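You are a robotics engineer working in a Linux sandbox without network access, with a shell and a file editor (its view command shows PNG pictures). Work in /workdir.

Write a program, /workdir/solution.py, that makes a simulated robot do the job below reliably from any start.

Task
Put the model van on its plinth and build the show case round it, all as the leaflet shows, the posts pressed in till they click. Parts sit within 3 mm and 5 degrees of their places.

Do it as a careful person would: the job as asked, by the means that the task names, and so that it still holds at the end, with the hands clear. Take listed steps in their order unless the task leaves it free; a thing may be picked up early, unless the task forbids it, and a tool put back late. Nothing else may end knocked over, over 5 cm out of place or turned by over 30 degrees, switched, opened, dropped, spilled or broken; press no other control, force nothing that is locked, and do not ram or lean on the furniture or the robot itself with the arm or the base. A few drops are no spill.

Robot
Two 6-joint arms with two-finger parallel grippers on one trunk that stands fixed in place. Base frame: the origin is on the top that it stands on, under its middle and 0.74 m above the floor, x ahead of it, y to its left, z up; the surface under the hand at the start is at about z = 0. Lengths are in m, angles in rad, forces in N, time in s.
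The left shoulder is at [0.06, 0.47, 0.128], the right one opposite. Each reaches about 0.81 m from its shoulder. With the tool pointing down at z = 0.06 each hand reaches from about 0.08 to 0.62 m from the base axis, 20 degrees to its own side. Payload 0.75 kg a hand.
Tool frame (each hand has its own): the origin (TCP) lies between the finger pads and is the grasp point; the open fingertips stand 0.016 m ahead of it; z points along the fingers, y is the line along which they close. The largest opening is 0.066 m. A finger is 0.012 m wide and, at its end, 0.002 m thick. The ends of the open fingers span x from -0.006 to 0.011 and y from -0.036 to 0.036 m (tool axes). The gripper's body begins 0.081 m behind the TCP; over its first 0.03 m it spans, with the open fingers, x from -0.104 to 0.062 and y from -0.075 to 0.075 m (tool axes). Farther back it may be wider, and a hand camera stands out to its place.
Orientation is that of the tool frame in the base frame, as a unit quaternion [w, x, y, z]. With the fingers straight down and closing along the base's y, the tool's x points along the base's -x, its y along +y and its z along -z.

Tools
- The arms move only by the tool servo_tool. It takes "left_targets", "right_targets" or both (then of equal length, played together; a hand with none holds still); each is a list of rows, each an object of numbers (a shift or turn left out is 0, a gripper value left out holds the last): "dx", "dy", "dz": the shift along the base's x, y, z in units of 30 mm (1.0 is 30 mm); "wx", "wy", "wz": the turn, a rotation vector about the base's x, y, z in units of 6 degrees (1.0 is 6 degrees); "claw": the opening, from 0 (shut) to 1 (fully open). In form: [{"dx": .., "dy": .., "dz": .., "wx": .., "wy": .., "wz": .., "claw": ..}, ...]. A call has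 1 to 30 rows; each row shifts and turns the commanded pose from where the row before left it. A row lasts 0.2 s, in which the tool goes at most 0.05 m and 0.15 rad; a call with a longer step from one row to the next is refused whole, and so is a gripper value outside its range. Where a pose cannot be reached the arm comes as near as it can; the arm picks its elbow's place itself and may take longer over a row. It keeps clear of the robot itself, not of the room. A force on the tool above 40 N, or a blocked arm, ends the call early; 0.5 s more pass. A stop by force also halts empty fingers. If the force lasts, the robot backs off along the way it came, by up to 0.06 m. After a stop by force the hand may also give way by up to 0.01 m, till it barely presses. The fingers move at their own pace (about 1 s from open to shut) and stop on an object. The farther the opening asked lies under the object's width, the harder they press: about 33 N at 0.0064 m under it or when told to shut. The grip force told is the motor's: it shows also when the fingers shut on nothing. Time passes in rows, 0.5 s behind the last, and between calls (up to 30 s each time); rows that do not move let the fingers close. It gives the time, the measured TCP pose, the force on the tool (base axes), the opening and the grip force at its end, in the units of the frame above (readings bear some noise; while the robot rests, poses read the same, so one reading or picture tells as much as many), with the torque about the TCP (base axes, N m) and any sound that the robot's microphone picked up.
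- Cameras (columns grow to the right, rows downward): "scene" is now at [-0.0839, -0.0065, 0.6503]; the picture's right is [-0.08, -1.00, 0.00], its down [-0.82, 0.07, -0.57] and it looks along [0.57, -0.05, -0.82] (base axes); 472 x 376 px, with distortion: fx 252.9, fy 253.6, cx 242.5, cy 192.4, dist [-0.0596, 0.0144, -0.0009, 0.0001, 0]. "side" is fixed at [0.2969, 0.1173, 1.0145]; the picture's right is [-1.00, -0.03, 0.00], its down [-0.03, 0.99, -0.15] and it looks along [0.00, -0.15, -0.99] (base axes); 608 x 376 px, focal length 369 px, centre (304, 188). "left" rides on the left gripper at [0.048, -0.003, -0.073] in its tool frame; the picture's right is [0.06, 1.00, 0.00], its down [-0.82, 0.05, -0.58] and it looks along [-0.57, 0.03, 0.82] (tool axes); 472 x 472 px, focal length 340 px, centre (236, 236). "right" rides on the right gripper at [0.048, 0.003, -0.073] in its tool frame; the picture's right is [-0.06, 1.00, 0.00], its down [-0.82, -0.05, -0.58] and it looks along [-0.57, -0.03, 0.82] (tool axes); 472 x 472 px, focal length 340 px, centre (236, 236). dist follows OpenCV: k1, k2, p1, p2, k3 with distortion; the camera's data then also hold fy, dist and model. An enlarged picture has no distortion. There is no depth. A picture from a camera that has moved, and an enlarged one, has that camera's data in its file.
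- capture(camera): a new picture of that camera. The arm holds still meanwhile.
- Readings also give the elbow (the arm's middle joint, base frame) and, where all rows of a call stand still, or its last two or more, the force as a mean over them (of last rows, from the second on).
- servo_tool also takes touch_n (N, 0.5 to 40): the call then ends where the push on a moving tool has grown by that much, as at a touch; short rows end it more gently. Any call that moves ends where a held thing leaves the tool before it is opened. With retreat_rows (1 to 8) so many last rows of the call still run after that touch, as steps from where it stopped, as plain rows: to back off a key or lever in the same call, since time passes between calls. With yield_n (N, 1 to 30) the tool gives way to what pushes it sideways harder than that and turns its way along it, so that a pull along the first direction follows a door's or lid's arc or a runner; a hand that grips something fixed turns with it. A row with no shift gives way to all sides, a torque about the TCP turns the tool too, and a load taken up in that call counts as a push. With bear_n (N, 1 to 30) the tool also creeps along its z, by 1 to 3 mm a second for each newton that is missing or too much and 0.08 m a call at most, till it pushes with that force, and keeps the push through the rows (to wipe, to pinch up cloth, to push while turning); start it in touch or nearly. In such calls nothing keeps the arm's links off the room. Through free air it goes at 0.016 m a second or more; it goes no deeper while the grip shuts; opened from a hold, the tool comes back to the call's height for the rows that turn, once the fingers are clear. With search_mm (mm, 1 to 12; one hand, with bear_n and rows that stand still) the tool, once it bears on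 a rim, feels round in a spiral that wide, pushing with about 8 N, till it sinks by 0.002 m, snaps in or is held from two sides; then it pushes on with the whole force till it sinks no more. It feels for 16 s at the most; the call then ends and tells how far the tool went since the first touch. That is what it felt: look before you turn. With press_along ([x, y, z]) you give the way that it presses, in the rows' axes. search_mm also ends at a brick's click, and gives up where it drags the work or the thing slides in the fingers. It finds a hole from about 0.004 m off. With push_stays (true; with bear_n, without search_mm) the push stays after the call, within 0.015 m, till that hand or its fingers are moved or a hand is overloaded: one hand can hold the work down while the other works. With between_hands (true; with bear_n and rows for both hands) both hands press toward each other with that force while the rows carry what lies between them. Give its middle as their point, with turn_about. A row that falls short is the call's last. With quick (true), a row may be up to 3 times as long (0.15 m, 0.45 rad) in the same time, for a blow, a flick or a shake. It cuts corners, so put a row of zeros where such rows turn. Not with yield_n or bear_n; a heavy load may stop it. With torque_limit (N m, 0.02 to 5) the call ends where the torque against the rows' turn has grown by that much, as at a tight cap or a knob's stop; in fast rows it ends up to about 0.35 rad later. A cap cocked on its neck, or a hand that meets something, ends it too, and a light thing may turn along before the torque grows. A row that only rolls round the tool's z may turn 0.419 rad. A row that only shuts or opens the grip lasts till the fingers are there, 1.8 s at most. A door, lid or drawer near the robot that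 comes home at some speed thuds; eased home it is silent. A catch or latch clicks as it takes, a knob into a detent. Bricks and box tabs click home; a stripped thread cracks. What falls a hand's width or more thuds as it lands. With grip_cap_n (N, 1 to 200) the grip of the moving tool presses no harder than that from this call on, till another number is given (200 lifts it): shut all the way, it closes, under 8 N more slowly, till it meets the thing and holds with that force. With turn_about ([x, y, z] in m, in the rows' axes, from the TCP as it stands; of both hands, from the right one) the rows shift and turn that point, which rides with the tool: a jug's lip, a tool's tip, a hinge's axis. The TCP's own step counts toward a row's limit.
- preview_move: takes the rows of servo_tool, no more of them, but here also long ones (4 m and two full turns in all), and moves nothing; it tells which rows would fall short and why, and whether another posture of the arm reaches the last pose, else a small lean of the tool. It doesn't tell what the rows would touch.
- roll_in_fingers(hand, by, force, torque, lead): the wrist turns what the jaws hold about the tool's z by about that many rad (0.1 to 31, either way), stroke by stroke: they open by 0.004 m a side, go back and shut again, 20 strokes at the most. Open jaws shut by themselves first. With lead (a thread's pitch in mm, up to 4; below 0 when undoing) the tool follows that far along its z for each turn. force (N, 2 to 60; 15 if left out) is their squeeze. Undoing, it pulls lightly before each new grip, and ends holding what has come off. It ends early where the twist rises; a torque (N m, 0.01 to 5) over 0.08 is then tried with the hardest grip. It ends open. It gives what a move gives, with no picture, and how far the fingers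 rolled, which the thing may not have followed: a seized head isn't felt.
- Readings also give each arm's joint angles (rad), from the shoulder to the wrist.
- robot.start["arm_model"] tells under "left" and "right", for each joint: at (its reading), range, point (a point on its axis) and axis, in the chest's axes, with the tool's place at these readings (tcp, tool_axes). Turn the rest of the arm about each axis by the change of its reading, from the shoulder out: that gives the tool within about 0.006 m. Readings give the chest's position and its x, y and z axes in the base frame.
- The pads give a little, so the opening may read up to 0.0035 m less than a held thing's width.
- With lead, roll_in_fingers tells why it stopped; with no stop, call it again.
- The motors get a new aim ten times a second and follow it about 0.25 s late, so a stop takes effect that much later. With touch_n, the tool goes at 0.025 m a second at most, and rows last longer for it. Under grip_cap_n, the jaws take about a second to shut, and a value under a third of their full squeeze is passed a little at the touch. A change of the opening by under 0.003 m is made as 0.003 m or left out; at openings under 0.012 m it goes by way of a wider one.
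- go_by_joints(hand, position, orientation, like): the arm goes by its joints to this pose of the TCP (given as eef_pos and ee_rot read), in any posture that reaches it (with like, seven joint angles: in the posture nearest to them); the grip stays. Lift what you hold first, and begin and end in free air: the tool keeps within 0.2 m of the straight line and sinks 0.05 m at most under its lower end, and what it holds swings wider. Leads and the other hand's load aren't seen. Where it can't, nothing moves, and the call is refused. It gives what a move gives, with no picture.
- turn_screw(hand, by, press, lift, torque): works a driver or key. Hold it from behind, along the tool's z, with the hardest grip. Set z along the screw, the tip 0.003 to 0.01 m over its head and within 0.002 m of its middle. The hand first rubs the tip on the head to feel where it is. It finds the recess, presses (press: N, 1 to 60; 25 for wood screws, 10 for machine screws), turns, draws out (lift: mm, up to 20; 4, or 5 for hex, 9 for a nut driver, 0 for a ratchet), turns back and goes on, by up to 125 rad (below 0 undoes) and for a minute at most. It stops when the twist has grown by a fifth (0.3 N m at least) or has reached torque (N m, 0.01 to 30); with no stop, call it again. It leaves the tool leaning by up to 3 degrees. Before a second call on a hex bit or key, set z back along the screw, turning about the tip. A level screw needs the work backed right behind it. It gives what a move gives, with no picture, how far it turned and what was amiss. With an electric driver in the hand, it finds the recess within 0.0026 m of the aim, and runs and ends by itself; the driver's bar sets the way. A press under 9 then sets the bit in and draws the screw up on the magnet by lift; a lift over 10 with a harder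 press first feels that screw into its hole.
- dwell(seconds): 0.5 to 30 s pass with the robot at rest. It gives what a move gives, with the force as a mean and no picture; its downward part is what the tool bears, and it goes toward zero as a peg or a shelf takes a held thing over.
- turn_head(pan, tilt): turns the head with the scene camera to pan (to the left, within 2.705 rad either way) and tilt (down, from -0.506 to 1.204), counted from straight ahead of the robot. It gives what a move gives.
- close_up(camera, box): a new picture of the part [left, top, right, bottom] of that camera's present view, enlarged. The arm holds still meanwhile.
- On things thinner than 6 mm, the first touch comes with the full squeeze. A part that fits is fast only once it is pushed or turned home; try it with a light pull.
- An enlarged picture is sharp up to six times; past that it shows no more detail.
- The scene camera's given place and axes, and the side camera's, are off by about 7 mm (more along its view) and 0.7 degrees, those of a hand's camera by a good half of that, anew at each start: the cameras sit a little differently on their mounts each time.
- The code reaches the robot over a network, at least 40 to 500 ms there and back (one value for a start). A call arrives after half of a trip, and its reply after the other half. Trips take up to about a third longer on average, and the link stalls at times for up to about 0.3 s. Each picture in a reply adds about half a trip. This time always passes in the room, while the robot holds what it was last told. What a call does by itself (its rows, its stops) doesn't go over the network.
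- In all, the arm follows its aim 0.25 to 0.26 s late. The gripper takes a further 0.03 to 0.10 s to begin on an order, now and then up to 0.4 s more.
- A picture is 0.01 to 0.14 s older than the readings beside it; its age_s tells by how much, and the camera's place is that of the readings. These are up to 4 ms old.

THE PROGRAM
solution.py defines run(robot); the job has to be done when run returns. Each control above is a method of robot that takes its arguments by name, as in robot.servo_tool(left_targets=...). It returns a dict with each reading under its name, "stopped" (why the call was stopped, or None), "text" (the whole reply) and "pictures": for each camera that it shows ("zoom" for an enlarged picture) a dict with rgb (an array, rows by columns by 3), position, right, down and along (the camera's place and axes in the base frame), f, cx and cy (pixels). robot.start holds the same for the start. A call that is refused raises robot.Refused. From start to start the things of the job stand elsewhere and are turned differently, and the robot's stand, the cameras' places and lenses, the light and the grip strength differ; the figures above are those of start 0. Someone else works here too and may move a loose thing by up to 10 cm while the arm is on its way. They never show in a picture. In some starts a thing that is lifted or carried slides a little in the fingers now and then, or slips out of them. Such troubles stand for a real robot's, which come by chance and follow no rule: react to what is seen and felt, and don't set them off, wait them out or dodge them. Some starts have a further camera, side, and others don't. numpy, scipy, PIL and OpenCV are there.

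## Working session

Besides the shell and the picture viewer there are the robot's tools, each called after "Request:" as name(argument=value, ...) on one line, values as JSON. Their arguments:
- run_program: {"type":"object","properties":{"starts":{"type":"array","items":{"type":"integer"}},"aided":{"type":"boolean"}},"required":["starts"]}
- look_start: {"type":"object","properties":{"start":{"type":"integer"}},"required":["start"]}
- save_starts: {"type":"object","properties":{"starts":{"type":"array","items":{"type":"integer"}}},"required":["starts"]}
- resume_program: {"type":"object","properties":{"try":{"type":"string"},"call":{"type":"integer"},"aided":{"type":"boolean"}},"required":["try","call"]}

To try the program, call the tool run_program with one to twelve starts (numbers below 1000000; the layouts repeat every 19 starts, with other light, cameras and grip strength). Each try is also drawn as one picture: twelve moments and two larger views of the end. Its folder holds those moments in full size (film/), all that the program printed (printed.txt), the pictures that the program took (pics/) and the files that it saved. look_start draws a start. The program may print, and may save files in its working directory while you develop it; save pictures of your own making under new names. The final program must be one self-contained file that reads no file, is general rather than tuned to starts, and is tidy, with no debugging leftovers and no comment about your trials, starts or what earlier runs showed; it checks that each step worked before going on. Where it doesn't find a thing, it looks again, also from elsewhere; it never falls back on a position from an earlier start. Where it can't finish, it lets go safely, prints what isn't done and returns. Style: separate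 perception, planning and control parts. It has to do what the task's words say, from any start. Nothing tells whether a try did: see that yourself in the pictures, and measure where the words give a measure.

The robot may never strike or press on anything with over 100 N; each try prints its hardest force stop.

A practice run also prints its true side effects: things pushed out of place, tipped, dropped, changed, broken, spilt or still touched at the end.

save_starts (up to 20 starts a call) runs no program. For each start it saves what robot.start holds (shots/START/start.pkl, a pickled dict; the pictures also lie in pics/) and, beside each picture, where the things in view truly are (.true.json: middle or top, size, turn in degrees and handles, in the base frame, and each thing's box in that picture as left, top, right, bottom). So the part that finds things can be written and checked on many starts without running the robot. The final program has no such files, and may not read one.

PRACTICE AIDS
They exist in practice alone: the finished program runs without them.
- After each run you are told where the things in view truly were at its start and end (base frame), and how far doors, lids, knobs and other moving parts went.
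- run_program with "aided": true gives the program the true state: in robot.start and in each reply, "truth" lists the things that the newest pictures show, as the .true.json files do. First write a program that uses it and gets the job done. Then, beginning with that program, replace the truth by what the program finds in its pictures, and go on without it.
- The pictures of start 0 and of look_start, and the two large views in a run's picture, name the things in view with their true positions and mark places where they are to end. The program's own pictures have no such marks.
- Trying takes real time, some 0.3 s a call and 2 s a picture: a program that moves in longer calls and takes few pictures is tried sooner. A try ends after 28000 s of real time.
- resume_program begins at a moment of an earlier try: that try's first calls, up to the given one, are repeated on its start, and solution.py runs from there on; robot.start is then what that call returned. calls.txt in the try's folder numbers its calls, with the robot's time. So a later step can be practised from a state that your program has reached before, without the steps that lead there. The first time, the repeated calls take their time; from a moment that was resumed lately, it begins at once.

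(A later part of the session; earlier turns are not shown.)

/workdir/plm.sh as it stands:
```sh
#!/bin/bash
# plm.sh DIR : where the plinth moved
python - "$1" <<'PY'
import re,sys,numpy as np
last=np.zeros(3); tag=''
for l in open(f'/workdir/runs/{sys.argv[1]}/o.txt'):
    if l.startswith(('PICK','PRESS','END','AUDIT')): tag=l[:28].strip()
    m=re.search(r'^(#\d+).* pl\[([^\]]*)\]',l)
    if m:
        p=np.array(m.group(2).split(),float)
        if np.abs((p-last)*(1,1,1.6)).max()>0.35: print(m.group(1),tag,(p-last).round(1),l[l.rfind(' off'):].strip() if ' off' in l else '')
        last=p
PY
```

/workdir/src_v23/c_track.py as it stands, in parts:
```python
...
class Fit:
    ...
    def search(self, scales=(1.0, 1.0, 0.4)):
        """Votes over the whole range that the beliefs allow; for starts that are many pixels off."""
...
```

Request:
run_program(starts=[109,110,111,112,113,114,115,116,117,118,119,120])

```text
start 109: the program ran to its end; ended at 1183 s after 1135 calls; force stops 0; side effects: none; picture: runs/025_start109/film.png
truly, at the start (base frame, m): model van middle [0.46, -0.02, 0.032], turned -87.0 degrees; long pane middle [0.368, -0.256, 0.04], turned -90.0 degrees; short pane middle [0.28, -0.198, 0.04], turned -90.0 degrees; long pane middle [0.453, -0.256, 0.04], turned -90.0 degrees; short pane middle [0.28, -0.32, 0.04], turned -90.0 degrees; case lid middle [0.265, 0.233, 0.023], turned 148.0 degrees; corner post middle [0.428, 0.291, 0.045], turned -90.0 degrees; corner post middle [0.428, 0.241, 0.045], turned -90.0 degrees; corner post middle [0.428, 0.191, 0.045], turned -90.0 degrees; corner post middle [0.428, 0.141, 0.045], turned -90.0 degrees; model plinth middle [0.338, -0.02, 0.018], turned -90.0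 degrees; case board middle [0.358, -0.02, 0.011], turned -90.0 degrees; case leaflet middle [0.633, -0.02, 0.133], turned -90.0 degrees; orange t-shirt middle [0.531, -0.501, 0.044], its own corners (two of the hem, then the upper outer ends) [[0.523, -0.408, 0.003], [0.549, -0.512, 0.002], [0.402, -0.421, 0.012], [0.59, -0.433, 0.001]], the middle of its top edge [0.499, -0.612, 0.005], 12% lying open; polishing cloth middle [0.315, 0.507, 0.019], its own corners [[0.46, 0.467, 0.001], [0.338, 0.456, 0.001], [0.221, 0.608, 0.018], [0.314, 0.47, 0.042]], 23% lying open
truly, at the end (base frame, m): model van middle [0.338, -0.019, 0.049], turned -90.0 degrees; long pane middle [0.382, -0.02, 0.059], turned -90.0 degrees; short pane middle [0.337, -0.1, 0.059], turned 180.0 degrees; long pane middle [0.293, -0.019, 0.059], turned -90.0 degrees; short pane middle [0.337, 0.06, 0.059], turned -180.0 degrees; case lid middle [0.265, 0.233, 0.023], turned 149.0 degrees; corner post middle [0.383, -0.1, 0.054], turned -90.0 degrees; corner post middle [0.383, 0.06, 0.054], turned -90.0 degrees; corner post middle [0.293, 0.06, 0.054], turned -90.0 degrees; corner post middle [0.293, -0.1, 0.054], turned -90.0 degrees; polishing cloth middle [0.315, 0.507, 0.019], its own corners [[0.46, 0.467, 0.001], [0.338, 0.456, 0.001], [0.221, 0.608, 0.018], [0.314, 0.47, 0.042]], 23% lying open; orange t-shirt middle [0.531, -0.501, 0.044], its own corners (two of the hem, then the upper outer ends) [[0.523, -0.408, 0.003], [0.549, -0.512, 0.002], [0.402, -0.421, 0.012], [0.59, -0.433, 0.001]], the middle of its top edge [0.499, -0.612, 0.005], 12% lying open; model plinth middle [0.338, -0.02, 0.018], turned -90.0 degrees
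lid: the plinth isn't where it was; looking again
lid: the plinth isn't where it was; looking again
lid: the plinth isn't where it was; looking again
lid: the plinth isn't where it was; looking again
lid: the plinth isn't where it was; looking again
lid: the plinth isn't where it was; looking again
Giving up: the lid couldn't be set.
Not done: lid.

start 110: the program ran to its end; ended at 1277 s after 982 calls; force stops 0; side effects: none; picture: runs/025_start110/film.png
truly, at the start (base frame, m): model van middle [0.46, -0.02, 0.032], turned -87.0 degrees; long pane middle [0.368, -0.256, 0.04], turned -90.0 degrees; short pane middle [0.28, -0.198, 0.04], turned -90.0 degrees; long pane middle [0.453, -0.256, 0.04], turned -90.0 degrees; short pane middle [0.28, -0.32, 0.04], turned -90.0 degrees; case lid middle [0.277, 0.195, 0.023], turned -86.0 degrees; corner post middle [0.428, 0.291, 0.045], turned -90.0 degrees; corner post middle [0.428, 0.241, 0.045], turned -90.0 degrees; corner post middle [0.428, 0.191, 0.045], turned -90.0 degrees; corner post middle [0.428, 0.141, 0.045], turned -90.0 degrees; model plinth middle [0.338, -0.02, 0.018], turned -90.0 degrees; case board middle [0.358, -0.02, 0.011], turned -90.0 degrees; case leaflet middle [0.63, -0.025, 0.133], turned -89.0 degrees; polishing cloth middle [0.315, 0.507, 0.019], its own corners [[0.46, 0.467, 0.001], [0.338, 0.456, 0.001], [0.221, 0.608, 0.018], [0.314, 0.47, 0.042]], 23% lying open; orange t-shirt middle [0.531, -0.501, 0.044], its own corners (two of the hem, then the upper outer ends) [[0.523, -0.408, 0.003], [0.549, -0.512, 0.002], [0.402, -0.421, 0.012], [0.59, -0.433, 0.001]], the middle of its top edge [0.499, -0.612, 0.005], 12% lying open
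truly, at the end (base frame, m): model van middle [0.338, -0.018, 0.049], turned -91.0 degrees; long pane middle [0.383, -0.019, 0.059], turned -90.0 degrees; short pane middle [0.337, -0.099, 0.059], turned 180.0 degrees; long pane middle [0.293, -0.018, 0.059], turned -90.0 degrees; short pane middle [0.337, 0.061, 0.059], turned 180.0 degrees; case lid middle [0.338, -0.019, 0.099], turned -90.0 degrees; corner post middle [0.382, -0.099, 0.054], turned -90.0 degrees; corner post middle [0.382, 0.061, 0.054], turned -90.0 degrees; corner post middle [0.292, 0.061, 0.054], turned -90.0 degrees; corner post middle [0.292, -0.099, 0.054], turned -90.0 degrees; polishing cloth middle [0.315, 0.507, 0.019], its own corners [[0.46, 0.467, 0.001], [0.338, 0.456, 0.001], [0.221, 0.608, 0.018], [0.314, 0.47, 0.042]], 23% lying open; orange t-shirt middle [0.531, -0.501, 0.044], its own corners (two of the hem, then the upper outer ends) [[0.523, -0.408, 0.003], [0.549, -0.512, 0.002], [0.402, -0.421, 0.012], [0.59, -0.433, 0.001]], the middle of its top edge [0.499, -0.612, 0.005], 12% lying open; model plinth middle [0.337, -0.019, 0.018], turned -90.0 degrees
The show case is built.

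start 111: the program ran to its end; ended at 1173 s after 1111 calls; force stops 0; side effects: none; picture: runs/025_start111/film.png
truly, at the start (base frame, m): model van middle [0.498, -0.003, 0.028], turned -92.0 degrees; long pane middle [0.368, -0.256, 0.04], turned -90.0 degrees; short pane middle [0.28, -0.198, 0.04], turned -90.0 degrees; long pane middle [0.453, -0.256, 0.04], turned -90.0 degrees; short pane middle [0.28, -0.32, 0.04], turned -90.0 degrees; case lid middle [0.306, 0.252, 0.023], turned 100.0 degrees; corner post middle [0.428, 0.291, 0.045], turned -90.0 degrees; corner post middle [0.428, 0.241, 0.045], turned -90.0 degrees; corner post middle [0.428, 0.191, 0.045], turned -90.0 degrees; corner post middle [0.428, 0.141, 0.045], turned -90.0 degrees; model plinth middle [0.338, -0.02, 0.018], turned -90.0 degrees; case board middle [0.358, -0.02, 0.011], turned -90.0 degrees; case leaflet middle [0.634, -0.011, 0.133], turned -90.0 degrees; polishing cloth middle [0.315, 0.507, 0.019], its own corners [[0.46, 0.467, 0.001], [0.338, 0.456, 0.001], [0.221, 0.608, 0.018], [0.314, 0.47, 0.042]], 23% lying open
truly, at the end (base frame, m): model van middle [0.339, -0.019, 0.049], turned -90.0 degrees; long pane middle [0.383, -0.02, 0.059], turned -90.0 degrees; short pane middle [0.339, -0.099, 0.059], turned -180.0 degrees; long pane middle [0.293, -0.019, 0.059], turned -90.0 degrees; short pane middle [0.339, 0.061, 0.059], turned -179.0 degrees; case lid middle [0.338, -0.019, 0.099], turned 90.0 degrees; corner post middle [0.383, -0.099, 0.054], turned -90.0 degrees; corner post middle [0.383, 0.061, 0.054], turned -90.0 degrees; corner post middle [0.293, 0.061, 0.054], turned -90.0 degrees; corner post middle [0.293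, -0.099, 0.054], turned -90.0 degrees; polishing cloth middle [0.315, 0.507, 0.019], its own corners [[0.46, 0.467, 0.001], [0.338, 0.456, 0.001], [0.221, 0.608, 0.018], [0.314, 0.47, 0.042]], 23% lying open; orange t-shirt middle [0.531, -0.501, 0.044], its own corners (two of the hem, then the upper outer ends) [[0.523, -0.408, 0.003], [0.549, -0.512, 0.002], [0.402, -0.421, 0.012], [0.59, -0.433, 0.001]], the middle of its top edge [0.499, -0.612, 0.005], 12% lying open; model plinth middle [0.338, -0.019, 0.018], turned -90.0 degrees
The show case is built.

start 112: the program ran to its end; ended at 1401 s after 1079 calls; force stops 0; side effects: none; picture: runs/025_start112/film.png
truly, at the start (base frame, m): model van middle [0.462, -0.038, 0.032], turned 63.0 degrees; long pane middle [0.368, -0.256, 0.04], turned -90.0 degrees; short pane middle [0.28, -0.198, 0.04], turned -90.0 degrees; long pane middle [0.453, -0.256, 0.04], turned -90.0 degrees; short pane middle [0.28, -0.32, 0.04], turned -90.0 degrees; case lid middle [0.26, 0.244, 0.023], turned 38.0 degrees; corner post middle [0.428, 0.291, 0.045], turned -90.0 degrees; corner post middle [0.428, 0.241, 0.045], turned -90.0 degrees; corner post middle [0.428, 0.191, 0.045], turned -90.0 degrees; corner post middle [0.428, 0.141, 0.045], turned -90.0 degrees; model plinth middle [0.338, -0.02, 0.018], turned -90.0 degrees; case board middle [0.358, -0.02, 0.011], turned -90.0 degrees; case leaflet middle [0.631, 0.009, 0.133], turned -91.0 degrees; orange t-shirt middle [0.531, -0.502, 0.044], its own corners (two of the hem, then the upper outer ends) [[0.523, -0.408, 0.003], [0.549, -0.512, 0.002], [0.402, -0.421, 0.012], [0.59, -0.433, 0.001]], the middle of its top edge [0.499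, -0.612, 0.005], 12% lying open; polishing cloth middle [0.315, 0.507, 0.019], its own corners [[0.46, 0.467, 0.001], [0.338, 0.456, 0.001], [0.221, 0.608, 0.018], [0.314, 0.469, 0.042]], 23% lying open
truly, at the end (base frame, m): model van middle [0.338, -0.02, 0.049], turned -90.0 degrees; long pane middle [0.383, -0.019, 0.059], turned -90.0 degrees; short pane middle [0.338, -0.099, 0.059], turned -180.0 degrees; long pane middle [0.293, -0.019, 0.059], turned -90.0 degrees; short pane middle [0.338, 0.061, 0.059], turned -180.0 degrees; case lid middle [0.338, -0.019, 0.099], turned 90.0 degrees; corner post middle [0.383, -0.1, 0.054], turned -90.0 degrees; corner post middle [0.383, 0.06, 0.054], turned -90.0 degrees; corner post middle [0.293, 0.06, 0.054], turned -90.0 degrees; corner post middle [0.293, -0.1, 0.054], turned -90.0 degrees; polishing cloth middle [0.315, 0.507, 0.019], its own corners [[0.46, 0.467, 0.001], [0.338, 0.456, 0.001], [0.221, 0.608, 0.018], [0.314, 0.469, 0.042]], 23% lying open; orange t-shirt middle [0.531, -0.502, 0.044], its own corners (two of the hem, then the upper outer ends) [[0.523, -0.408, 0.003], [0.549, -0.512, 0.002], [0.402, -0.421, 0.012], [0.59, -0.433, 0.001]], the middle of its top edge [0.499, -0.612, 0.005], 12% lying open; model plinth middle [0.338, -0.02, 0.018], turned -90.0 degrees
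The show case is built.

start 113: the program ran to its end; ended at 1235 s after 1067 calls; force stops 0; side effects: none; picture: runs/025_start113/film.png
truly, at the start (base frame, m): model van middle [0.48, -0.054, 0.032], turned -91.0 degrees; long pane middle [0.368, -0.256, 0.04], turned -90.0 degrees; short pane middle [0.28, -0.198, 0.04], turned -90.0 degrees; long pane middle [0.453, -0.256, 0.04], turned -90.0 degrees; short pane middle [0.28, -0.32, 0.04], turned -90.0 degrees; case lid middle [0.296, 0.252, 0.023], turned -105.0 degrees; corner post middle [0.428, 0.291, 0.045], turned -90.0 degrees; corner post middle [0.428, 0.241, 0.045], turned -90.0 degrees; corner post middle [0.428, 0.191, 0.045], turned -90.0 degrees; corner post middle [0.428, 0.141, 0.045], turned -90.0 degrees; model plinth middle [0.338, -0.02, 0.018], turned -90.0 degrees; case board middle [0.358, -0.02, 0.011], turned -90.0 degrees; case leaflet middle [0.633, -0.02, 0.133], turned -90.0 degrees
truly, at the end (base frame, m): model van middle [0.337, -0.02, 0.049], turned -90.0 degrees; long pane middle [0.382, -0.019, 0.059], turned -90.0 degrees; short pane middle [0.336, -0.099, 0.059], turned -180.0 degrees; long pane middle [0.291, -0.019, 0.059], turned -90.0 degrees; short pane middle [0.337, 0.061, 0.059], turned -180.0 degrees; case lid middle [0.336, -0.019, 0.099], turned -90.0 degrees; corner post middle [0.382, -0.099, 0.054], turned -90.0 degrees; corner post middle [0.381, 0.061, 0.054], turned -90.0 degrees; corner post middle [0.291, 0.061, 0.054], turned -90.0 degrees; corner post middle [0.292, -0.099, 0.054], turned -90.0 degrees; polishing cloth middle [0.315, 0.507, 0.019], its own corners [[0.46, 0.467, 0.001], [0.338, 0.456, 0.001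], [0.221, 0.608, 0.018], [0.314, 0.47, 0.042]], 23% lying open; orange t-shirt middle [0.531, -0.501, 0.044], its own corners (two of the hem, then the upper outer ends) [[0.523, -0.408, 0.003], [0.549, -0.512, 0.002], [0.402, -0.421, 0.012], [0.59, -0.433, 0.001]], the middle of its top edge [0.499, -0.612, 0.005], 12% lying open; model plinth middle [0.337, -0.019, 0.018], turned -90.0 degrees
van: it isn't where it was; looking again
The show case is built.

start 114: the program ran to its end; ended at 1260 s after 1185 calls; force stops 0; side effects: none; picture: runs/025_start114/film.png
truly, at the start (base frame, m): model van middle [0.468, -0.079, 0.032], turned 128.0 degrees; long pane middle [0.368, -0.256, 0.04], turned -90.0 degrees; short pane middle [0.28, -0.198, 0.04], turned -90.0 degrees; long pane middle [0.453, -0.256, 0.04], turned -90.0 degrees; short pane middle [0.28, -0.32, 0.04], turned -90.0 degrees; case lid middle [0.217, 0.186, 0.023], turned -5.0 degrees; corner post middle [0.428, 0.291, 0.045], turned -90.0 degrees; corner post middle [0.428, 0.241, 0.045], turned -90.0 degrees; corner post middle [0.428, 0.191, 0.045], turned -90.0 degrees; corner post middle [0.428, 0.141, 0.045], turned -90.0 degrees; model plinth middle [0.338, -0.02, 0.018], turned -90.0 degrees; case board middle [0.358, -0.02, 0.011], turned -90.0 degrees; case leaflet middle [0.633, -0.02, 0.133], turned -90.0 degrees; polishing cloth middle [0.315, 0.507, 0.019], its own corners [[0.46, 0.467, 0.001], [0.338, 0.456, 0.001], [0.221, 0.608, 0.018], [0.314, 0.469, 0.042]], 23% lying open
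truly, at the end (base frame, m): model van middle [0.338, -0.019, 0.049], turned -90.0 degrees; long pane middle [0.383, -0.019, 0.059], turned -90.0 degrees; short pane middle [0.338, -0.099, 0.059], turned -180.0 degrees; long pane middle [0.293, -0.02, 0.059], turned -90.0 degrees; short pane middle [0.338, 0.06, 0.059], turned -179.0 degrees; case lid middle [0.338, -0.019, 0.099], turned -90.0 degrees; corner post middle [0.383, -0.1, 0.054], turned -91.0 degrees; corner post middle [0.383, 0.06, 0.054], turned -90.0 degrees; corner post middle [0.293, 0.06, 0.054], turned -90.0 degrees; corner post middle [0.293, -0.1, 0.054], turned -90.0 degrees; polishing cloth middle [0.315, 0.507, 0.019], its own corners [[0.46, 0.467, 0.001], [0.338, 0.456, 0.001], [0.221, 0.608, 0.018], [0.314, 0.469, 0.042]], 23% lying open; orange t-shirt middle [0.531, -0.502, 0.044], its own corners (two of the hem, then the upper outer ends) [[0.523, -0.408, 0.003], [0.549, -0.512, 0.002], [0.402, -0.421, 0.012], [0.59, -0.433, 0.001]], the middle of its top edge [0.499, -0.612, 0.005], 12% lying open; model plinth middle [0.338, -0.02, 0.018], turned -90.0 degrees
The show case is built.

start 115: the program ran to its end; ended at 1373 s after 995 calls; force stops 0; side effects: none; picture: runs/025_start115/film.png
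truly, at the start (base frame, m): model van middle [0.466, -0.001, 0.032], turned -96.0 degrees; long pane middle [0.368, -0.256, 0.04], turned -90.0 degrees; short pane middle [0.28, -0.198, 0.04], turned -90.0 degrees; long pane middle [0.453, -0.256, 0.04], turned -90.0 degrees; short pane middle [0.28, -0.32, 0.04], turned -90.0 degrees; case lid middle [0.225, 0.271, 0.023], turned 48.0 degrees; corner post middle [0.428, 0.291, 0.045], turned -90.0 degrees; corner post middle [0.428, 0.241, 0.045], turned -90.0 degrees; corner post middle [0.428, 0.191, 0.045], turned -90.0 degrees; corner post middle [0.428, 0.141, 0.045], turned -90.0 degrees; model plinth middle [0.338, -0.02, 0.018], turned -90.0 degrees; case board middle [0.358, -0.02, 0.011], turned -90.0 degrees; case leaflet middle [0.619, -0.013, 0.133], turned -89.0 degrees; polishing cloth middle [0.315, 0.507, 0.019], its own corners [[0.46, 0.467, 0.001], [0.338, 0.456, 0.001], [0.221, 0.608, 0.018], [0.314, 0.469, 0.042]], 23% lying open
truly, at the end (base frame, m): model van middle [0.335, -0.02, 0.049], turned -91.0 degrees; long pane middle [0.38, -0.019, 0.059], turned -90.0 degrees; short pane middle [0.335, -0.099, 0.059], turned -180.0 degrees; long pane middle [0.29, -0.02, 0.059], turned -90.0 degrees; short pane middle [0.335, 0.061, 0.059], turned -180.0 degrees; case lid middle [0.335, -0.021, 0.099], turned 90.0 degrees; corner post middle [0.38, -0.1, 0.054], turned -90.0 degrees; corner post middle [0.38, 0.06, 0.054], turned -90.0 degrees; corner post middle [0.29, 0.06, 0.054], turned -90.0 degrees; corner post middle [0.29, -0.1, 0.054], turned -89.0 degrees; polishing cloth middle [0.315, 0.507, 0.019], its own corners [[0.46, 0.467, 0.001], [0.338, 0.456, 0.001], [0.221,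 0.608, 0.018], [0.314, 0.469, 0.042]], 23% lying open; orange t-shirt middle [0.531, -0.502, 0.044], its own corners (two of the hem, then the upper outer ends) [[0.523, -0.408, 0.003], [0.549, -0.512, 0.002], [0.402, -0.421, 0.012], [0.59, -0.433, 0.001]], the middle of its top edge [0.499, -0.612, 0.005], 12% lying open; model plinth middle [0.335, -0.02, 0.018], turned -90.0 degrees
The show case is built.

start 116: the program ran to its end; ended at 1075 s after 990 calls; force stops 0; side effects: none; picture: runs/025_start116/film.png
truly, at the start (base frame, m): model van middle [0.45, -0.109, 0.032], turned -89.0 degrees; long pane middle [0.368, -0.306, 0.04], turned -90.0 degrees; short pane middle [0.28, -0.248, 0.04], turned -90.0 degrees; long pane middle [0.453, -0.306, 0.04], turned -90.0 degrees; short pane middle [0.28, -0.37, 0.04], turned -90.0 degrees; case lid middle [0.31, 0.225, 0.023], turned 59.0 degrees; corner post middle [0.428, 0.241, 0.045], turned -90.0 degrees; corner post middle [0.428, 0.191, 0.045], turned -90.0 degrees; corner post middle [0.428, 0.141, 0.045], turned -90.0 degrees; corner post middle [0.428, 0.091, 0.045], turned -90.0 degrees; model plinth middle [0.338, -0.07, 0.018], turned -90.0 degrees; case board middle [0.358, -0.07, 0.011], turned -90.0 degrees; case leaflet middle [0.634, -0.09, 0.133], turned -90.0 degrees; orange t-shirt middle [0.531, -0.551, 0.044], its own corners (two of the hem, then the upper outer ends) [[0.523, -0.458, 0.003], [0.549, -0.562, 0.002], [0.402, -0.471, 0.012], [0.59, -0.483, 0.001]], the middle of its top edge [0.499, -0.662, 0.005], 12% lying open; polishing cloth middle [0.315, 0.457, 0.019], its own corners [[0.46, 0.417, 0.001], [0.338, 0.406, 0.001], [0.221, 0.558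, 0.018], [0.314, 0.42, 0.042]], 23% lying open
truly, at the end (base frame, m): model van middle [0.338, -0.07, 0.049], turned -90.0 degrees; long pane middle [0.383, -0.069, 0.059], turned -90.0 degrees; short pane middle [0.337, 0.011, 0.059], turned 0.0 degrees; long pane middle [0.292, -0.07, 0.059], turned -90.0 degrees; short pane middle [0.337, -0.149, 0.059], turned 180.0 degrees; case lid middle [0.338, -0.07, 0.099], turned 90.0 degrees; corner post middle [0.292, -0.15, 0.054], turned -90.0 degrees; corner post middle [0.293, 0.01, 0.054], turned -90.0 degrees; corner post middle [0.383, 0.01, 0.054], turned -90.0 degrees; corner post middle [0.382, -0.15, 0.054], turned -90.0 degrees; polishing cloth middle [0.315, 0.457, 0.019], its own corners [[0.46, 0.417, 0.001], [0.338, 0.406, 0.001], [0.221, 0.558, 0.018], [0.314, 0.42, 0.042]], 23% lying open; orange t-shirt middle [0.531, -0.551, 0.044], its own corners (two of the hem, then the upper outer ends) [[0.523, -0.458, 0.003], [0.549, -0.562, 0.002], [0.402, -0.471, 0.012], [0.59, -0.483, 0.001]], the middle of its top edge [0.499, -0.662, 0.005], 12% lying open; model plinth middle [0.337, -0.07, 0.018], turned -90.0 degrees
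The show case is built.

start 117: the program ran to its end; ended at 1041 s after 987 calls; force stops 0; side effects: none; picture: runs/025_start117/film.png
truly, at the start (base frame, m): model van middle [0.464, -0.083, 0.032], turned -92.0 degrees; long pane middle [0.368, -0.256, 0.04], turned -90.0 degrees; short pane middle [0.28, -0.198, 0.04], turned -90.0 degrees; long pane middle [0.453, -0.256, 0.04], turned -90.0 degrees; short pane middle [0.28, -0.32, 0.04], turned -90.0 degrees; case lid middle [0.232, 0.194, 0.023], turned -64.0 degrees; corner post middle [0.428, 0.291, 0.045], turned -90.0 degrees; corner post middle [0.428, 0.241, 0.045], turned -90.0 degrees; corner post middle [0.428, 0.191, 0.045], turned -90.0 degrees; corner post middle [0.428, 0.141, 0.045], turned -90.0 degrees; model plinth middle [0.338, -0.02, 0.018], turned -90.0 degrees; case board middle [0.358, -0.02, 0.011], turned -90.0 degrees; case leaflet middle [0.62, -0.04, 0.133], turned -91.0 degrees; polishing cloth middle [0.315, 0.507, 0.019], its own corners [[0.46, 0.467, 0.001], [0.338, 0.456, 0.001], [0.221, 0.608, 0.018], [0.314, 0.469, 0.042]], 23% lying open; orange t-shirt middle [0.531, -0.502, 0.044], its own corners (two of the hem, then the upper outer ends) [[0.523, -0.408, 0.003], [0.549, -0.512, 0.002], [0.402, -0.421, 0.012], [0.59, -0.433, 0.001]], the middle of its top edge [0.499, -0.612, 0.005], 12% lying open
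truly, at the end (base frame, m): model van middle [0.338, -0.02, 0.049], turned -90.0 degrees; long pane middle [0.383, -0.02, 0.059], turned -90.0 degrees; short pane middle [0.336, -0.099, 0.059], turned 180.0 degrees; long pane middle [0.292, -0.019, 0.059], turned -90.0 degrees; short pane middle [0.337, 0.06, 0.059], turned 180.0 degrees; case lid middle [0.337, -0.02, 0.099], turned -90.0 degrees; corner post middle [0.382, -0.1, 0.054], turned -90.0 degrees; corner post middle [0.382, 0.06, 0.054], turned -90.0 degrees; corner post middle [0.292, 0.06, 0.054], turned -90.0 degrees; corner post middle [0.292, -0.1, 0.054], turned -90.0 degrees; polishing cloth middle [0.315, 0.507, 0.019], its own corners [[0.46, 0.467, 0.001], [0.338, 0.456, 0.001], [0.221, 0.608, 0.018], [0.314, 0.469, 0.042]], 23% lying open; orange t-shirt middle [0.531, -0.502, 0.044], its own corners (two of the hem, then the upper outer ends) [[0.523, -0.408, 0.003], [0.549, -0.512, 0.002], [0.402, -0.421, 0.012], [0.59, -0.433, 0.001]], the middle of its top edge [0.499, -0.612, 0.005], 12% lying open
The show case is built.

start 118: the program ran to its end; ended at 1124 s after 1019 calls; force stops 0; side effects: none; picture: runs/025_start118/film.png
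truly, at the start (base frame, m): model van middle [0.472, 0.024, 0.032], turned -78.0 degrees; long pane middle [0.368, -0.256, 0.04], turned -90.0 degrees; short pane middle [0.28, -0.198, 0.04], turned -90.0 degrees; long pane middle [0.453, -0.256, 0.04], turned -90.0 degrees; short pane middle [0.28, -0.32, 0.04], turned -90.0 degrees; case lid middle [0.259, 0.217, 0.023], turned -107.0 degrees; corner post middle [0.428, 0.291, 0.045], turned -90.0 degrees; corner post middle [0.428, 0.241, 0.045], turned -90.0 degrees; corner post middle [0.428, 0.191, 0.045], turned -90.0 degrees; corner post middle [0.428, 0.141, 0.045], turned -90.0 degrees; model plinth middle [0.338, -0.02, 0.018], turned -90.0 degrees; case board middle [0.358, -0.02, 0.011], turned -90.0 degrees; case leaflet middle [0.63, -0.025, 0.133], turned -89.0 degrees; polishing cloth middle [0.315, 0.507, 0.019], its own corners [[0.46, 0.467, 0.001], [0.338, 0.456, 0.001], [0.221, 0.608, 0.018], [0.314, 0.47, 0.042]], 23% lying open
truly, at the end (base frame, m): model van middle [0.338, -0.02, 0.049], turned -90.0 degrees; long pane middle [0.382, -0.019, 0.059], turned -90.0 degrees; short pane middle [0.338, -0.099, 0.059], turned -180.0 degrees; long pane middle [0.292, -0.02, 0.059], turned -90.0 degrees; short pane middle [0.337, 0.061, 0.059], turned -180.0 degrees; case lid middle [0.337, -0.02, 0.099], turned -90.0 degrees; corner post middle [0.382, -0.1, 0.054], turned -90.0 degrees; corner post middle [0.382, 0.06, 0.054], turned -90.0 degrees; corner post middle [0.292, 0.06, 0.054], turned -90.0 degrees; corner post middle [0.292, -0.1, 0.054], turned -90.0 degrees; polishing cloth middle [0.315, 0.507, 0.019], its own corners [[0.46, 0.467, 0.001], [0.338, 0.456, 0.001], [0.221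, 0.608, 0.018], [0.314, 0.47, 0.042]], 23% lying open; orange t-shirt middle [0.531, -0.501, 0.044], its own corners (two of the hem, then the upper outer ends) [[0.523, -0.408, 0.003], [0.549, -0.512, 0.002], [0.402, -0.421, 0.012], [0.59, -0.433, 0.001]], the middle of its top edge [0.499, -0.612, 0.005], 12% lying open; model plinth middle [0.337, -0.02, 0.018], turned -90.0 degrees
The show case is built.

start 119: the program ran to its end; ended at 1031 s after 1033 calls; force stops 0; side effects: none; picture: runs/025_start119/film.png
truly, at the start (base frame, m): model van middle [0.518, 0.289, 0.027], turned 167.0 degrees; long pane middle [0.368, -0.256, 0.04], turned -90.0 degrees; short pane middle [0.28, -0.198, 0.04], turned -90.0 degrees; long pane middle [0.453, -0.256, 0.04], turned -90.0 degrees; short pane middle [0.28, -0.32, 0.04], turned -90.0 degrees; case lid middle [0.215, 0.194, 0.023], turned 33.0 degrees; corner post middle [0.428, 0.291, 0.045], turned -90.0 degrees; corner post middle [0.428, 0.241, 0.045], turned -90.0 degrees; corner post middle [0.428, 0.191, 0.045], turned -90.0 degrees; corner post middle [0.428, 0.141, 0.045], turned -90.0 degrees; model plinth middle [0.338, -0.02, 0.018], turned -90.0 degrees; case board middle [0.358, -0.02, 0.011], turned -90.0 degrees; case leaflet middle [0.619, -0.01, 0.133], turned -89.0 degrees; polishing cloth middle [0.315, 0.507, 0.019], its own corners [[0.46, 0.467, 0.001], [0.338, 0.456, 0.001], [0.221, 0.608, 0.018], [0.314, 0.47, 0.042]], 23% lying open
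truly, at the end (base frame, m): model van middle [0.336, -0.02, 0.049], turned -90.0 degrees; long pane middle [0.382, -0.02, 0.059], turned -90.0 degrees; short pane middle [0.337, -0.1, 0.059], turned 180.0 degrees; long pane middle [0.292, -0.019, 0.059], turned -90.0 degrees; short pane middle [0.338, 0.06, 0.059], turned 180.0 degrees; case lid middle [0.337, -0.02, 0.099], turned 90.0 degrees; corner post middle [0.382, -0.1, 0.054], turned -90.0 degrees; corner post middle [0.292, 0.06, 0.054], turned -90.0 degrees; corner post middle [0.382, 0.06, 0.054], turned -90.0 degrees; corner post middle [0.292, -0.1, 0.054], turned -89.0 degrees; polishing cloth middle [0.315, 0.507, 0.019], its own corners [[0.46, 0.467, 0.001], [0.338, 0.456, 0.001], [0.221, 0.608, 0.018], [0.314, 0.47, 0.042]], 23% lying open; orange t-shirt middle [0.531, -0.501, 0.044], its own corners (two of the hem, then the upper outer ends) [[0.523, -0.408, 0.003], [0.549, -0.512, 0.002], [0.402, -0.421, 0.012], [0.59, -0.433, 0.001]], the middle of its top edge [0.499, -0.612, 0.005], 12% lying open
The show case is built.

start 120: the program ran to its end; ended at 1046 s after 1043 calls; force stops 0; side effects: none; picture: runs/025_start120/film.png
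truly, at the start (base frame, m): model van middle [0.46, -0.07, 0.032], turned -87.0 degrees; long pane middle [0.368, -0.306, 0.04], turned -90.0 degrees; short pane middle [0.28, -0.248, 0.04], turned -90.0 degrees; long pane middle [0.453, -0.306, 0.04], turned -90.0 degrees; short pane middle [0.28, -0.37, 0.04], turned -90.0 degrees; case lid middle [0.248, 0.199, 0.023], turned 140.0 degrees; corner post middle [0.428, 0.241, 0.045], turned -90.0 degrees; corner post middle [0.428, 0.191, 0.045], turned -90.0 degrees; corner post middle [0.428, 0.141, 0.045], turned -90.0 degrees; corner post middle [0.428, 0.091, 0.045], turned -90.0 degrees; model plinth middle [0.338, -0.07, 0.018], turned -90.0 degrees; case board middle [0.358, -0.07, 0.011], turned -90.0 degrees; case leaflet middle [0.626, -0.067, 0.133], turned -90.0 degrees; orange t-shirt middle [0.531, -0.551, 0.044], its own corners (two of the hem, then the upper outer ends) [[0.523, -0.458, 0.003], [0.549, -0.562, 0.002], [0.402, -0.471, 0.012], [0.59, -0.483, 0.001]], the middle of its top edge [0.499, -0.662, 0.005], 12% lying open; polishing cloth middle [0.315, 0.457, 0.019], its own corners [[0.46, 0.417, 0.001], [0.338, 0.406, 0.001], [0.221, 0.558, 0.018], [0.314, 0.42, 0.042]], 23% lying open
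truly, at the end (base frame, m): model van middle [0.339, -0.069, 0.049], turned -90.0 degrees; long pane middle [0.383, -0.07, 0.059], turned -90.0 degrees; short pane middle [0.337, 0.01, 0.059], turned 0.0 degrees; long pane middle [0.293, -0.069, 0.059], turned -90.0 degrees; short pane middle [0.338, -0.149, 0.059], turned -180.0 degrees; case lid middle [0.337, -0.071, 0.099], turned 90.0 degrees; corner post middle [0.293, -0.15, 0.054], turned -89.0 degrees; corner post middle [0.293, 0.01, 0.054], turned -90.0 degrees; corner post middle [0.383, 0.01, 0.054], turned -90.0 degrees; corner post middle [0.383, -0.15, 0.054], turned -91.0 degrees; polishing cloth middle [0.315, 0.457, 0.019], its own corners [[0.46, 0.417, 0.001], [0.338, 0.406, 0.001], [0.221, 0.558, 0.018], [0.314, 0.42, 0.042]], 23% lying open; orange t-shirt middle [0.531, -0.551, 0.044], its own corners (two of the hem, then the upper outer ends) [[0.523, -0.458, 0.003], [0.549, -0.562, 0.002], [0.402, -0.471, 0.012], [0.59, -0.483, 0.001]], the middle of its top edge [0.499, -0.662, 0.005], 12% lying open; model plinth middle [0.338, -0.07, 0.018], turned -90.0 degrees
van: it slipped out of the fingers; looking again
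The show case is built.
```

```bash
cd /workdir && grep -v '^ c' runs/025_start109/o.txt | cut -c1-200 | tail -42 | head -30; ./plm.sh 025_start115; ./plm.sh 025_start113
```

```text
#78 look t=879 True [B.99/212 P.85/99(3:3) r.90/222 l.89/726 *.94/111(6:6)] r[0 0 0.2 0 0 0] bd[0 0 -0] pl[-0.1 0.2 0] part[0.1 -0.2 0.3 0.1 0.1 -0.1] off[0.2 -0.4 0.5 -0.1 -0.2 0.1]
#79 look t=894 True [B1.00/230 P.76/223(3:3) r.95/377 l.90/813 *.94/95] r[0.2 0 -0.3 0 0 0] bd[0 0 -0] pl[-0.1 0.3 0] part[0.3 0.4 0 0.1 -0.2 -0.1] off[0.4 -0.1 0.5 0 -0.4 0]
END front pane True t=894 [0.4 -0.1 0.5 0 -0.4 0]
== saved done at call 887
AUDIT
#80 look t=904 True [B1.00/368 P1.00/531 l.98/288 r.99/508 *.85/396(1:4)] l[0 -0.1 -0.1 0 0 0] bd[0 0 0] pl[-0.2 0.3 0] part[0 -0.1 -0.1 -0.2 0 0]
#81 look t=910 True [B1.00/368 P.87/555(1:3) l.99/332 r.97/677 *.99/206] l[0 -0.1 0 0 0 0] bd[0 0 0] pl[-0.2 0.3 0] part[-0.4 0.1 0.3 -0.1 0.2 -0.1]
#82 look t=915 True [B1.00/368 P.88/719(1:3) l.99/340 r.99/814 *.99/132] l[0 -0.1 0 0 0 0] bd[0 0 0] pl[-0.2 0.3 0] part[0.2 0.5 0 0.4 -0.1 -0.2]
#83 look t=921 True [B1.00/368 P.88/717(1:3) l.99/341 r.96/468 *.99/169] l[0 -0.1 0 0 0 0] bd[0 0 0] pl[-0.2 0.3 0] part[-0.2 0.5 0 0.6 0 0.1]
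#84 look t=926 True [B1.00/368 P.88/571(1:3) l.99/341 r.97/690 *.98/150] l[0 0 0 0 0 0] bd[0 0 0] pl[-0.2 0.3 0] part[-0.2 0.1 -0.2 0.1 0.2 0.1]
== saved audit at call 913
PICK lid left cost 0.5 from [-74 253 10] toolz [0.15 -0.15 -0.98]
#85 look t=937 True [l1.00/147 *.91/321(1:2)] l[-0.1 0.2 -0.4 0 0.1 0.1] part[0.3 0 0.2 0 0.3 0.1]
#86 look t=940 True [l1.00/142 *.81/349(1:3)] l[-0.2 -0.6 0.6 -0.1 0 0] part[0.3 -0.1 -0.3 -0.2 -0.2 -0.2]
#87 look t=960 True [B1.00/289 P.75/276(3:3) l.00/0 r.95/396 *.84/840(11:11)] l[0.1 0.4 -0.5 0.2 0 -0.1] bd[-0.1 0 0] pl[0.1 0.2 -0.1] part[-0.4 -0.1 0.2 0.1 -0.7 0.2] off[2.7 -2.1 23.6 -1.1 1.3 -0.4]
#88 look t=986 True [B1.00/268 P.61/185(2:3) l.00/0 r.99/399 *.85/819(7:11)] l[0 0.3 0 0 0 0.1] bd[-0.1 0 0] pl[0 0.2 -0.1] part[-0.1 0 0.2 0.1 -0.3 0.4] off[2.2 -0.1 8.5 -0.2 -0.5 0.1]
TROUBLE in put the plinth isn't where it was
TROUBLE in install the plinth isn't where it was
RECOVER
#89 look t=1016 True [B1.00/282 P.75/283(2:3) l.00/0 r.94/399 *.81/840(11:11)] l[0.3 -0.1 0.3 -0.1 0 0.1] bd[-0.1 0 0] pl[0.2 0.1 -0.1] part[0 -0.7 -0.2 1.6 0.2 -0.4] off[0.5 -0.6 28.9 -1.3 1 0.2]
TROUBLE in put the plinth isn't where it was
TROUBLE in install the plinth isn't where it was
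RECOVER
#90 look t=1044 True [B1.00/267 P.76/263(3:3) l.00/0 r.96/409 *.83/840(10:11)] l[0 0.1 -0.2 0 0 0] bd[-0.1 0 0] pl[0.2 0.1 -0.1] part[0 0.1 0 -0.2 0 0] off[0.9 -0.8 23.5 0.1 -0.4 0.1]
TROUBLE in put the plinth isn't where it was
TROUBLE in install the plinth isn't where it was
RECOVER
#91 look t=1068 True [B1.00/272 P.74/277(1:3) l.00/0 r.95/403 *.84/836(9:11)] l[0.2 0 -0.1 -0.1 0.1 0] bd[-0.1 0 0] pl[0.1 0.1 -0.1] part[0 0.1 0 -0.1 0 0] off[1.2 -0.4 24.1 -0.2 -0.1 0.1]
TROUBLE in put the plinth isn't where it was
TROUBLE in install the plinth isn't where it was
```

View /workdir/runs/025_start109/L088_lid.jpg

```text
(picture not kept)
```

```bash
cd /workdir && cat > bdm.py <<'EOF'
import re,sys,numpy as np
for d in sys.argv[1:]:
    last=np.zeros(6); tag=''; out=[]
    for l in open(f'/workdir/runs/{d}/o.txt'):
        if l.startswith(('PICK','PRESS','END','AUDIT')): tag=' '.join(l.split()[:4])[:24]
        m=re.search(r'^(#\d+).* bd\[([^\]]*)\] pl\[([^\]]*)\]',l)
        if m:
            p=np.array((m.group(2)+' '+m.group(3)).split(),float)
            if np.abs((p-last)*(1,1,2,1,1,1.6)).max()>0.5: out.append(f"{m.group(1)} {tag} {(p-last).round(1).tolist()}".replace(', ',' '))
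            last=p
    print(d,last,*out,sep='\n   ')
EOF
python bdm.py $(ls runs | grep ^025)
```

```text
025_start109
   [ 0.   0.   0.  -0.2  0.1  0. ]
025_start110
   [-0.6  0.3  0.1 -0.3  0.4 -0.3]
025_start111
   [0.2 0.2 0.  0.1 0.3 0. ]
025_start112
   [-0.3  0.1 -0.1 -0.2  0.3  0. ]
025_start113
   [-1.4  0.2  0.1 -0.1  0.2  0. ]
025_start114
   [0.  0.2 0.  0.  0.3 0. ]
025_start115
   [-2.6  0.1  0.  -0.2  0.2  0. ]
   #61 PICK short pane right [-0.6 -0.2 -0.1 0.1 -0.1 0.0]
025_start116
   [-0.3  0.1  0.  -0.2  0.1 -0.1]
025_start117
   [-0.8 -0.2  0.  -0.1  0.3 -0.1]
025_start118
   [-0.9  0.1  0.1  0.   0.  -0. ]
   #17 PICK post left cost [-0.6 0.2 0.1 -0.3 -0.1 0.1]
025_start119
   [-0.9 -0.4 -0.1 -0.1  0.1 -0.1]
025_start120
   [-0.2  0.1  0.  -0.1  0.1  0. ]
```

View /workdir/runs/025_start115/film.png

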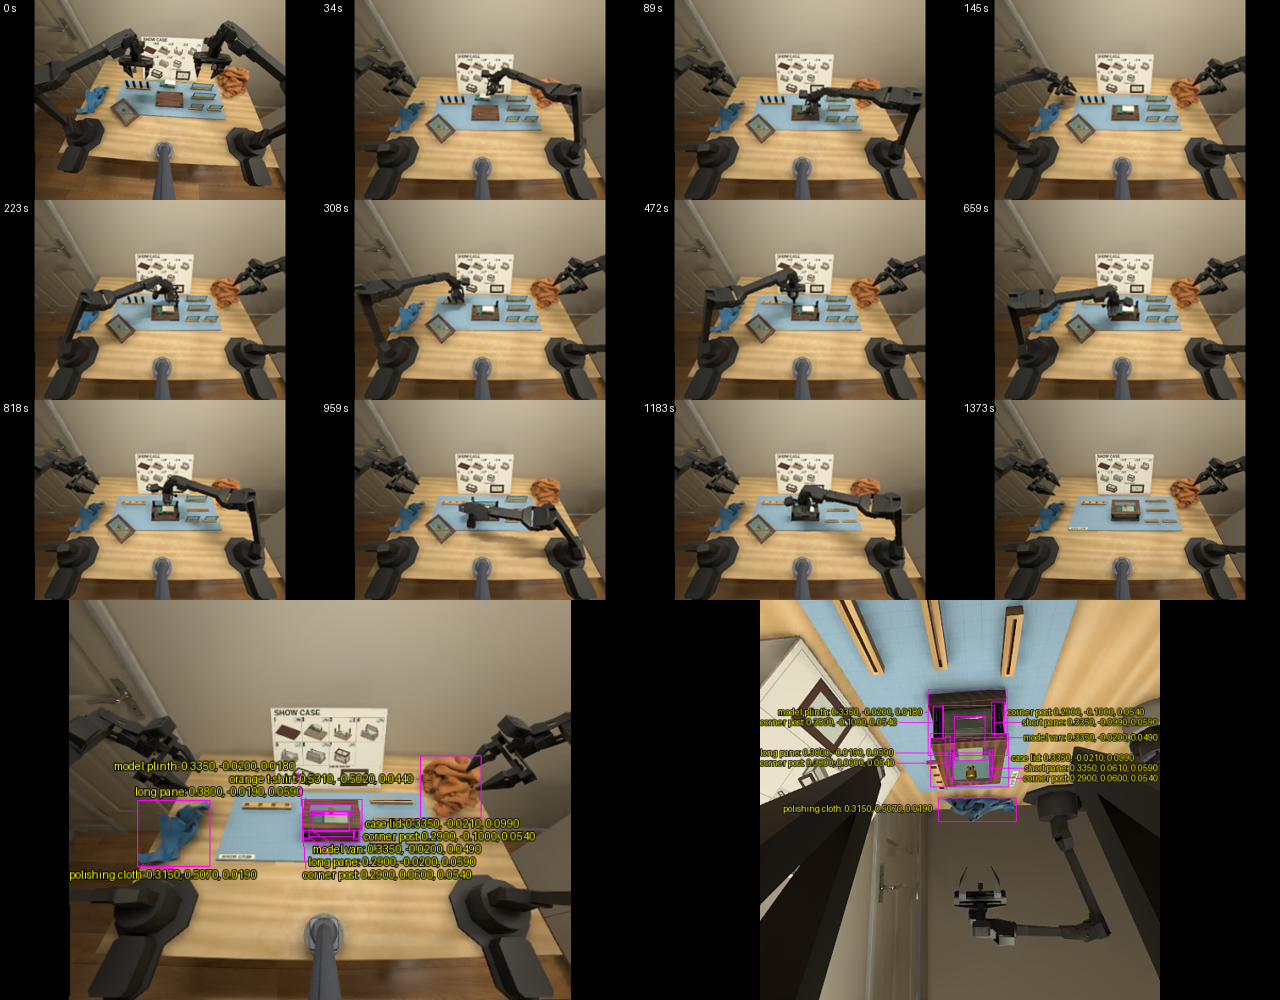

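```bash
cd /workdir && grep -E '^(PICK|PRESS|#)' runs/025_start115/o.txt | sed -E 's/ look .* bd/ bd/; s/ pl\[.*//; s/ cost.*//' | grep -v look | awk '{printf "%s ", $0; if(/^P/)printf "\n"}' | cut -c1-200; grep -B22 -A12 'slipped' runs/025_start120/o.txt | cut -c1-190 | head -50
```

```text
#1 find_board True .96/134 .98/1678 [-336.67 11.91 4.37 -0.81 -0.08 -0.03] 0.9s #2 find_leaflet None .74/167 [184.85 4.98 -0.62 -0.02 -1.04 0.92] 0.2s #3 find van True .72/153 .72/153 [129.11 20.27 7.
#11 bd[0 -0.1 0] #12 bd[0.1 -0.2 0] #13 bd[0.1 -0.2 0] #14 bd[0 -0.1 0] PICK post left 
#17 bd[-0.4 0 0] #18 bd[-0.5 0.1 0] #19 bd[-0.5 0.1 0] #20 bd[-0.5 0.1 0] PRESS back right post 
#21 bd[-0.6 0.1 0] #22 bd[-0.6 0.1 0] #23 bd[-0.5 0.1 0] PICK post left 
#26 bd[-0.6 0.1 0] #27 bd[-0.6 0.2 0] #28 bd[-0.6 0.2 0.1] #29 bd[-0.6 0.2 0.1] PRESS front right post 
#30 bd[-0.6 0.2 0] #31 bd[-0.6 0.2 0.1] #32 bd[-0.6 0.2 0.1] PICK post left 
#35 bd[-0.7 0.2 0.1] #36 bd[-0.7 0.2 0.1] #37 bd[-0.7 0.2 0.1] #38 bd[-0.7 0.2 0.1] PRESS back left post 
#39 bd[-0.7 0.2 0.1] #40 bd[-0.7 0.2 0.1] #41 bd[-0.7 0.2 0.1] PICK post left 
#44 bd[-1.2 0.3 0.1] #45 bd[-1.3 0.4 0.2] #46 bd[-1.4 0.4 0.2] #47 bd[-1.4 0.4 0.2] PRESS front left post 
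#48 bd[-1.5 0.4 0.2] #49 bd[-1.5 0.4 0.2] #50 bd[-1.5 0.4 0.2] #51 bd[-1.5 0.4 0.2] PICK long pane right 
#54 bd[-1.7 0.3 0.2] #55 bd[-1.7 0.3 0.2] #56 bd[-1.7 0.3 0.2] #57 bd[-1.7 0.3 0.2] #58 bd[-1.7 0.3 0.2] PICK short pane right 
#61 bd[-2.3 0.1 0.1] #62 bd[-2.6 0 0] #63 bd[-2.7 0.1 0] #64 bd[-2.7 0.1 0] #65 bd[-2.6 0.1 0] PICK short pane right 
#68 bd[-2.6 0.1 0] #69 bd[-2.6 0.1 0] #70 bd[-2.6 0.1 0] #71 bd[-2.6 0.1 0] #72 bd[-2.6 0.2 0] PICK long pane right 
#75 bd[-2.6 0.1 0] #76 bd[-2.6 0.1 0] #77 bd[-2.7 0.1 0] #78 bd[-2.7 0.1 0] #79 bd[-2.7 0.1 0] #80 bd[-2.6 0.1 0] #81 bd[-2.6 0.1 0] #82 bd[-2.6 0.1 0] #83 bd[-2.6 0.1 0] #84 bd[-2.6 0.1 0] PICK lid l
#87 bd[-2.6 0.1 0] #88 bd[-2.6 0.1 0] #89 bd[-2.6 0.1 0] #90 bd[-2.6 0.1 0] #91 bd[-2.6 0.1 0] 
#10 look t=33 True [r.99/144 *.97/170(2:2)] r[0.1 -0.3 -0.3 -0.1 -0.1 0] part[0.1 0.7 -0.6 0.2 0 0.3]
 c28 r n1 cmd[-0.8 0.9 -8 0.3 0 0.7] did[-1.7 0.3 -5.1 0 -0.1 0.6] F[3 2 5] op61.9 
 c29 r n1 cmd[0.5 0.8 -8 0.3 0.1 0.2] did[-0.4 1 -7 0.3 0 0.3] F[1 2 5] op61.9 
 c30 r n1 cmd[0.9 -0.1 -8 0.1 0.1 -0.1] did[0.9 0.7 -8.3 0 0 0] F[2 2 5] op61.9 
 c31 r n1 cmd[0.2 -0.6 -5.8 0.1 0.1 -0.1] did[-0.9 0.4 -6.4 0.3 0.2 -0.2] F[2 2 5] op61.9 
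 c32 r n1 cmd[1 -0.9 -3.6 -0.2 0 0.1] did[0.7 -1.2 -4.1 0 0 0] F[2 2 5] op61.9 
 c33 r n1 cmd[0.4 0 -2.2 -0.2 0 0.1] did[0.2 0 -2.2 0 0 0] F[1 2 4] op61.9 
 c34 r n1 cmd[0.2 0 -2 -0.2 0 0.1] did[0 -1.2 -4.6 -0.6 0.1 0.2] F[-11 -9 -0] op61.9 
 c35 r n1 cmd[0.2 1 -2 0.4 -0.1 0] did[1.5 1.2 -0.9 0.3 -0.3 0] F[4 4 4] op61.9 
 c36 r n2 cmd[0 0 0 0 0 0] did[-0.2 0.1 -0.2 0 0 0] F[-4 -3 3] op45.2 
 c37 r n1 cmd[0 0 4 0 0 -0] did[-0.2 -0.5 0.3 -0.1 0.1 0] F[-9 -8 -2] op45.2 
 c38 r n1 cmd[0.2 0.4 4 0.1 -0.1 0] did[-2.2 -1.4 1.2 -0.6 0.7 0.2] F[-13 -12 -4] op45.2 
 c39 r n1 cmd[1.9 1.6 4 0.5 -0.6 -0.1] did[1.5 1.2 0.5 0.5 -0.4 -0.4] F[-6 -6 -2] op45.2 
 c40 r n1 cmd[0.7 0.6 4 0.1 -0.3 0.1] did[1.1 0.3 1.4 -0.1 -0.2 0] F[-4 -3 -4] op45.2 
 c41 r n1 cmd[-0.2 0.3 4 0.2 -0.1 0.1] did[0 0.4 1 0.2 0 0] F[-7 -6 -6] op45.2 
 c42 r n1 cmd[-0.2 0 4 0.1 -0.1 0.1] did[-0.4 -0.2 1.5 -0.2 0.2 0] F[-1 0 -7] op45.2 
 c43 r n1 cmd[0.1 0.2 4 0.3 -0.3 0.1] did[0.8 0.8 1.8 0.3 -0.3 0.4] F[18 17 -4] op45.2 
 c44 r n1 cmd[-0.5 -0.5 4 0.1 -0.1 -0.2] did[-1.5 -1.6 -0.3 -0.3 0.3 0.1] F[1 0 -9] op45.2 
 c45 r n1 cmd[0.7 0.8 4 0.3 -0.3 -0.3] did[0.8 0.8 3 0.2 0 -0.4] F[2 2 -10] op45.2 
 c46 r n1 cmd[0.1 0.2 4 0.2 -0.3 0] did[0.7 0 3.6 0 -0.5 0] F[2 1 -10] op45.2 
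 c47 r n2 cmd[-0.5 0.3 14 0.2 0.1 -0.1] did[-0.8 0.6 14 0.5 -0.2 0.1] F[3 3 -9] op45.2 
 !! servo_tool t=52 stopped in row 5 (right hand): the held thing left the tool; the commanded pose is now the measured one []
TROUBLE in put it slipped out of the fingers
TROUBLE in install it slipped out of the fingers
RECOVER
 c49 r n2 cmd[0 0 0 0 0 0] did[0.1 -0.1 -0.1 0 0 0] F[1 0 1] op62.3 
 c50 r n1 cmd[0 0 4 0 0 -0] did[0.3 0.1 1.6 0 -0.2 0] F[-15 -15 -6] op62.3 
 c51 r n1 cmd[-0.2 0 4 0 0.1 0] did[0.1 0.3 4.4 -0.2 0.1 0.2] F[-18 -16 -6] op62.3 
 c52 r n1 cmd[-0.3 -0.2 4 0.1 0 -0.1] did[0 0 3.7 0 0.2 0.1] F[-7 -7 -2] op62.3 
 c53 r n1 cmd[-0.3 -0.2 4 0.1 -0.1 -0.2] did[-0.6 0.1 0 0 0.2 -0.2] F[0 0 0] op62.3 
 c54 r n1 cmd[0.2 -0.3 4 0.1 -0.3 0] did[-0.1 -0.7 1.7 0 0 -0.1] F[-9 -9 -7] op62.3 
 c55 r n3 cmd[0.5 0.6 28.6 0.2 -0.3 -0.2] did[2.1 0.4 36.4 0.8 -0.8 0.1] F[-18 -16 -9] op62.3 
 c56 r n24 cmd[-137.4 -384.5 62.9 23.5 5.6 -3.5] did[-130.4 -384.3 66.7 24.1 2.2 -3.5] F[9 -2 3] op66.1 
#11 look t=66 False [B.98/504 P1.00/163 l.98/371 r.93/209 *.30/286(1:5)!] l[0.7 1.9 -1.3 0.3 0.1 0] bd[0 -0.1 0] pl[0 0.1 0] part[0 0 0 0 0 0]
#12 find van True .76/171 .76/168 [131 5.83 5.52 -0.21 0.11 5.88] 1.1s
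AUDIT
```

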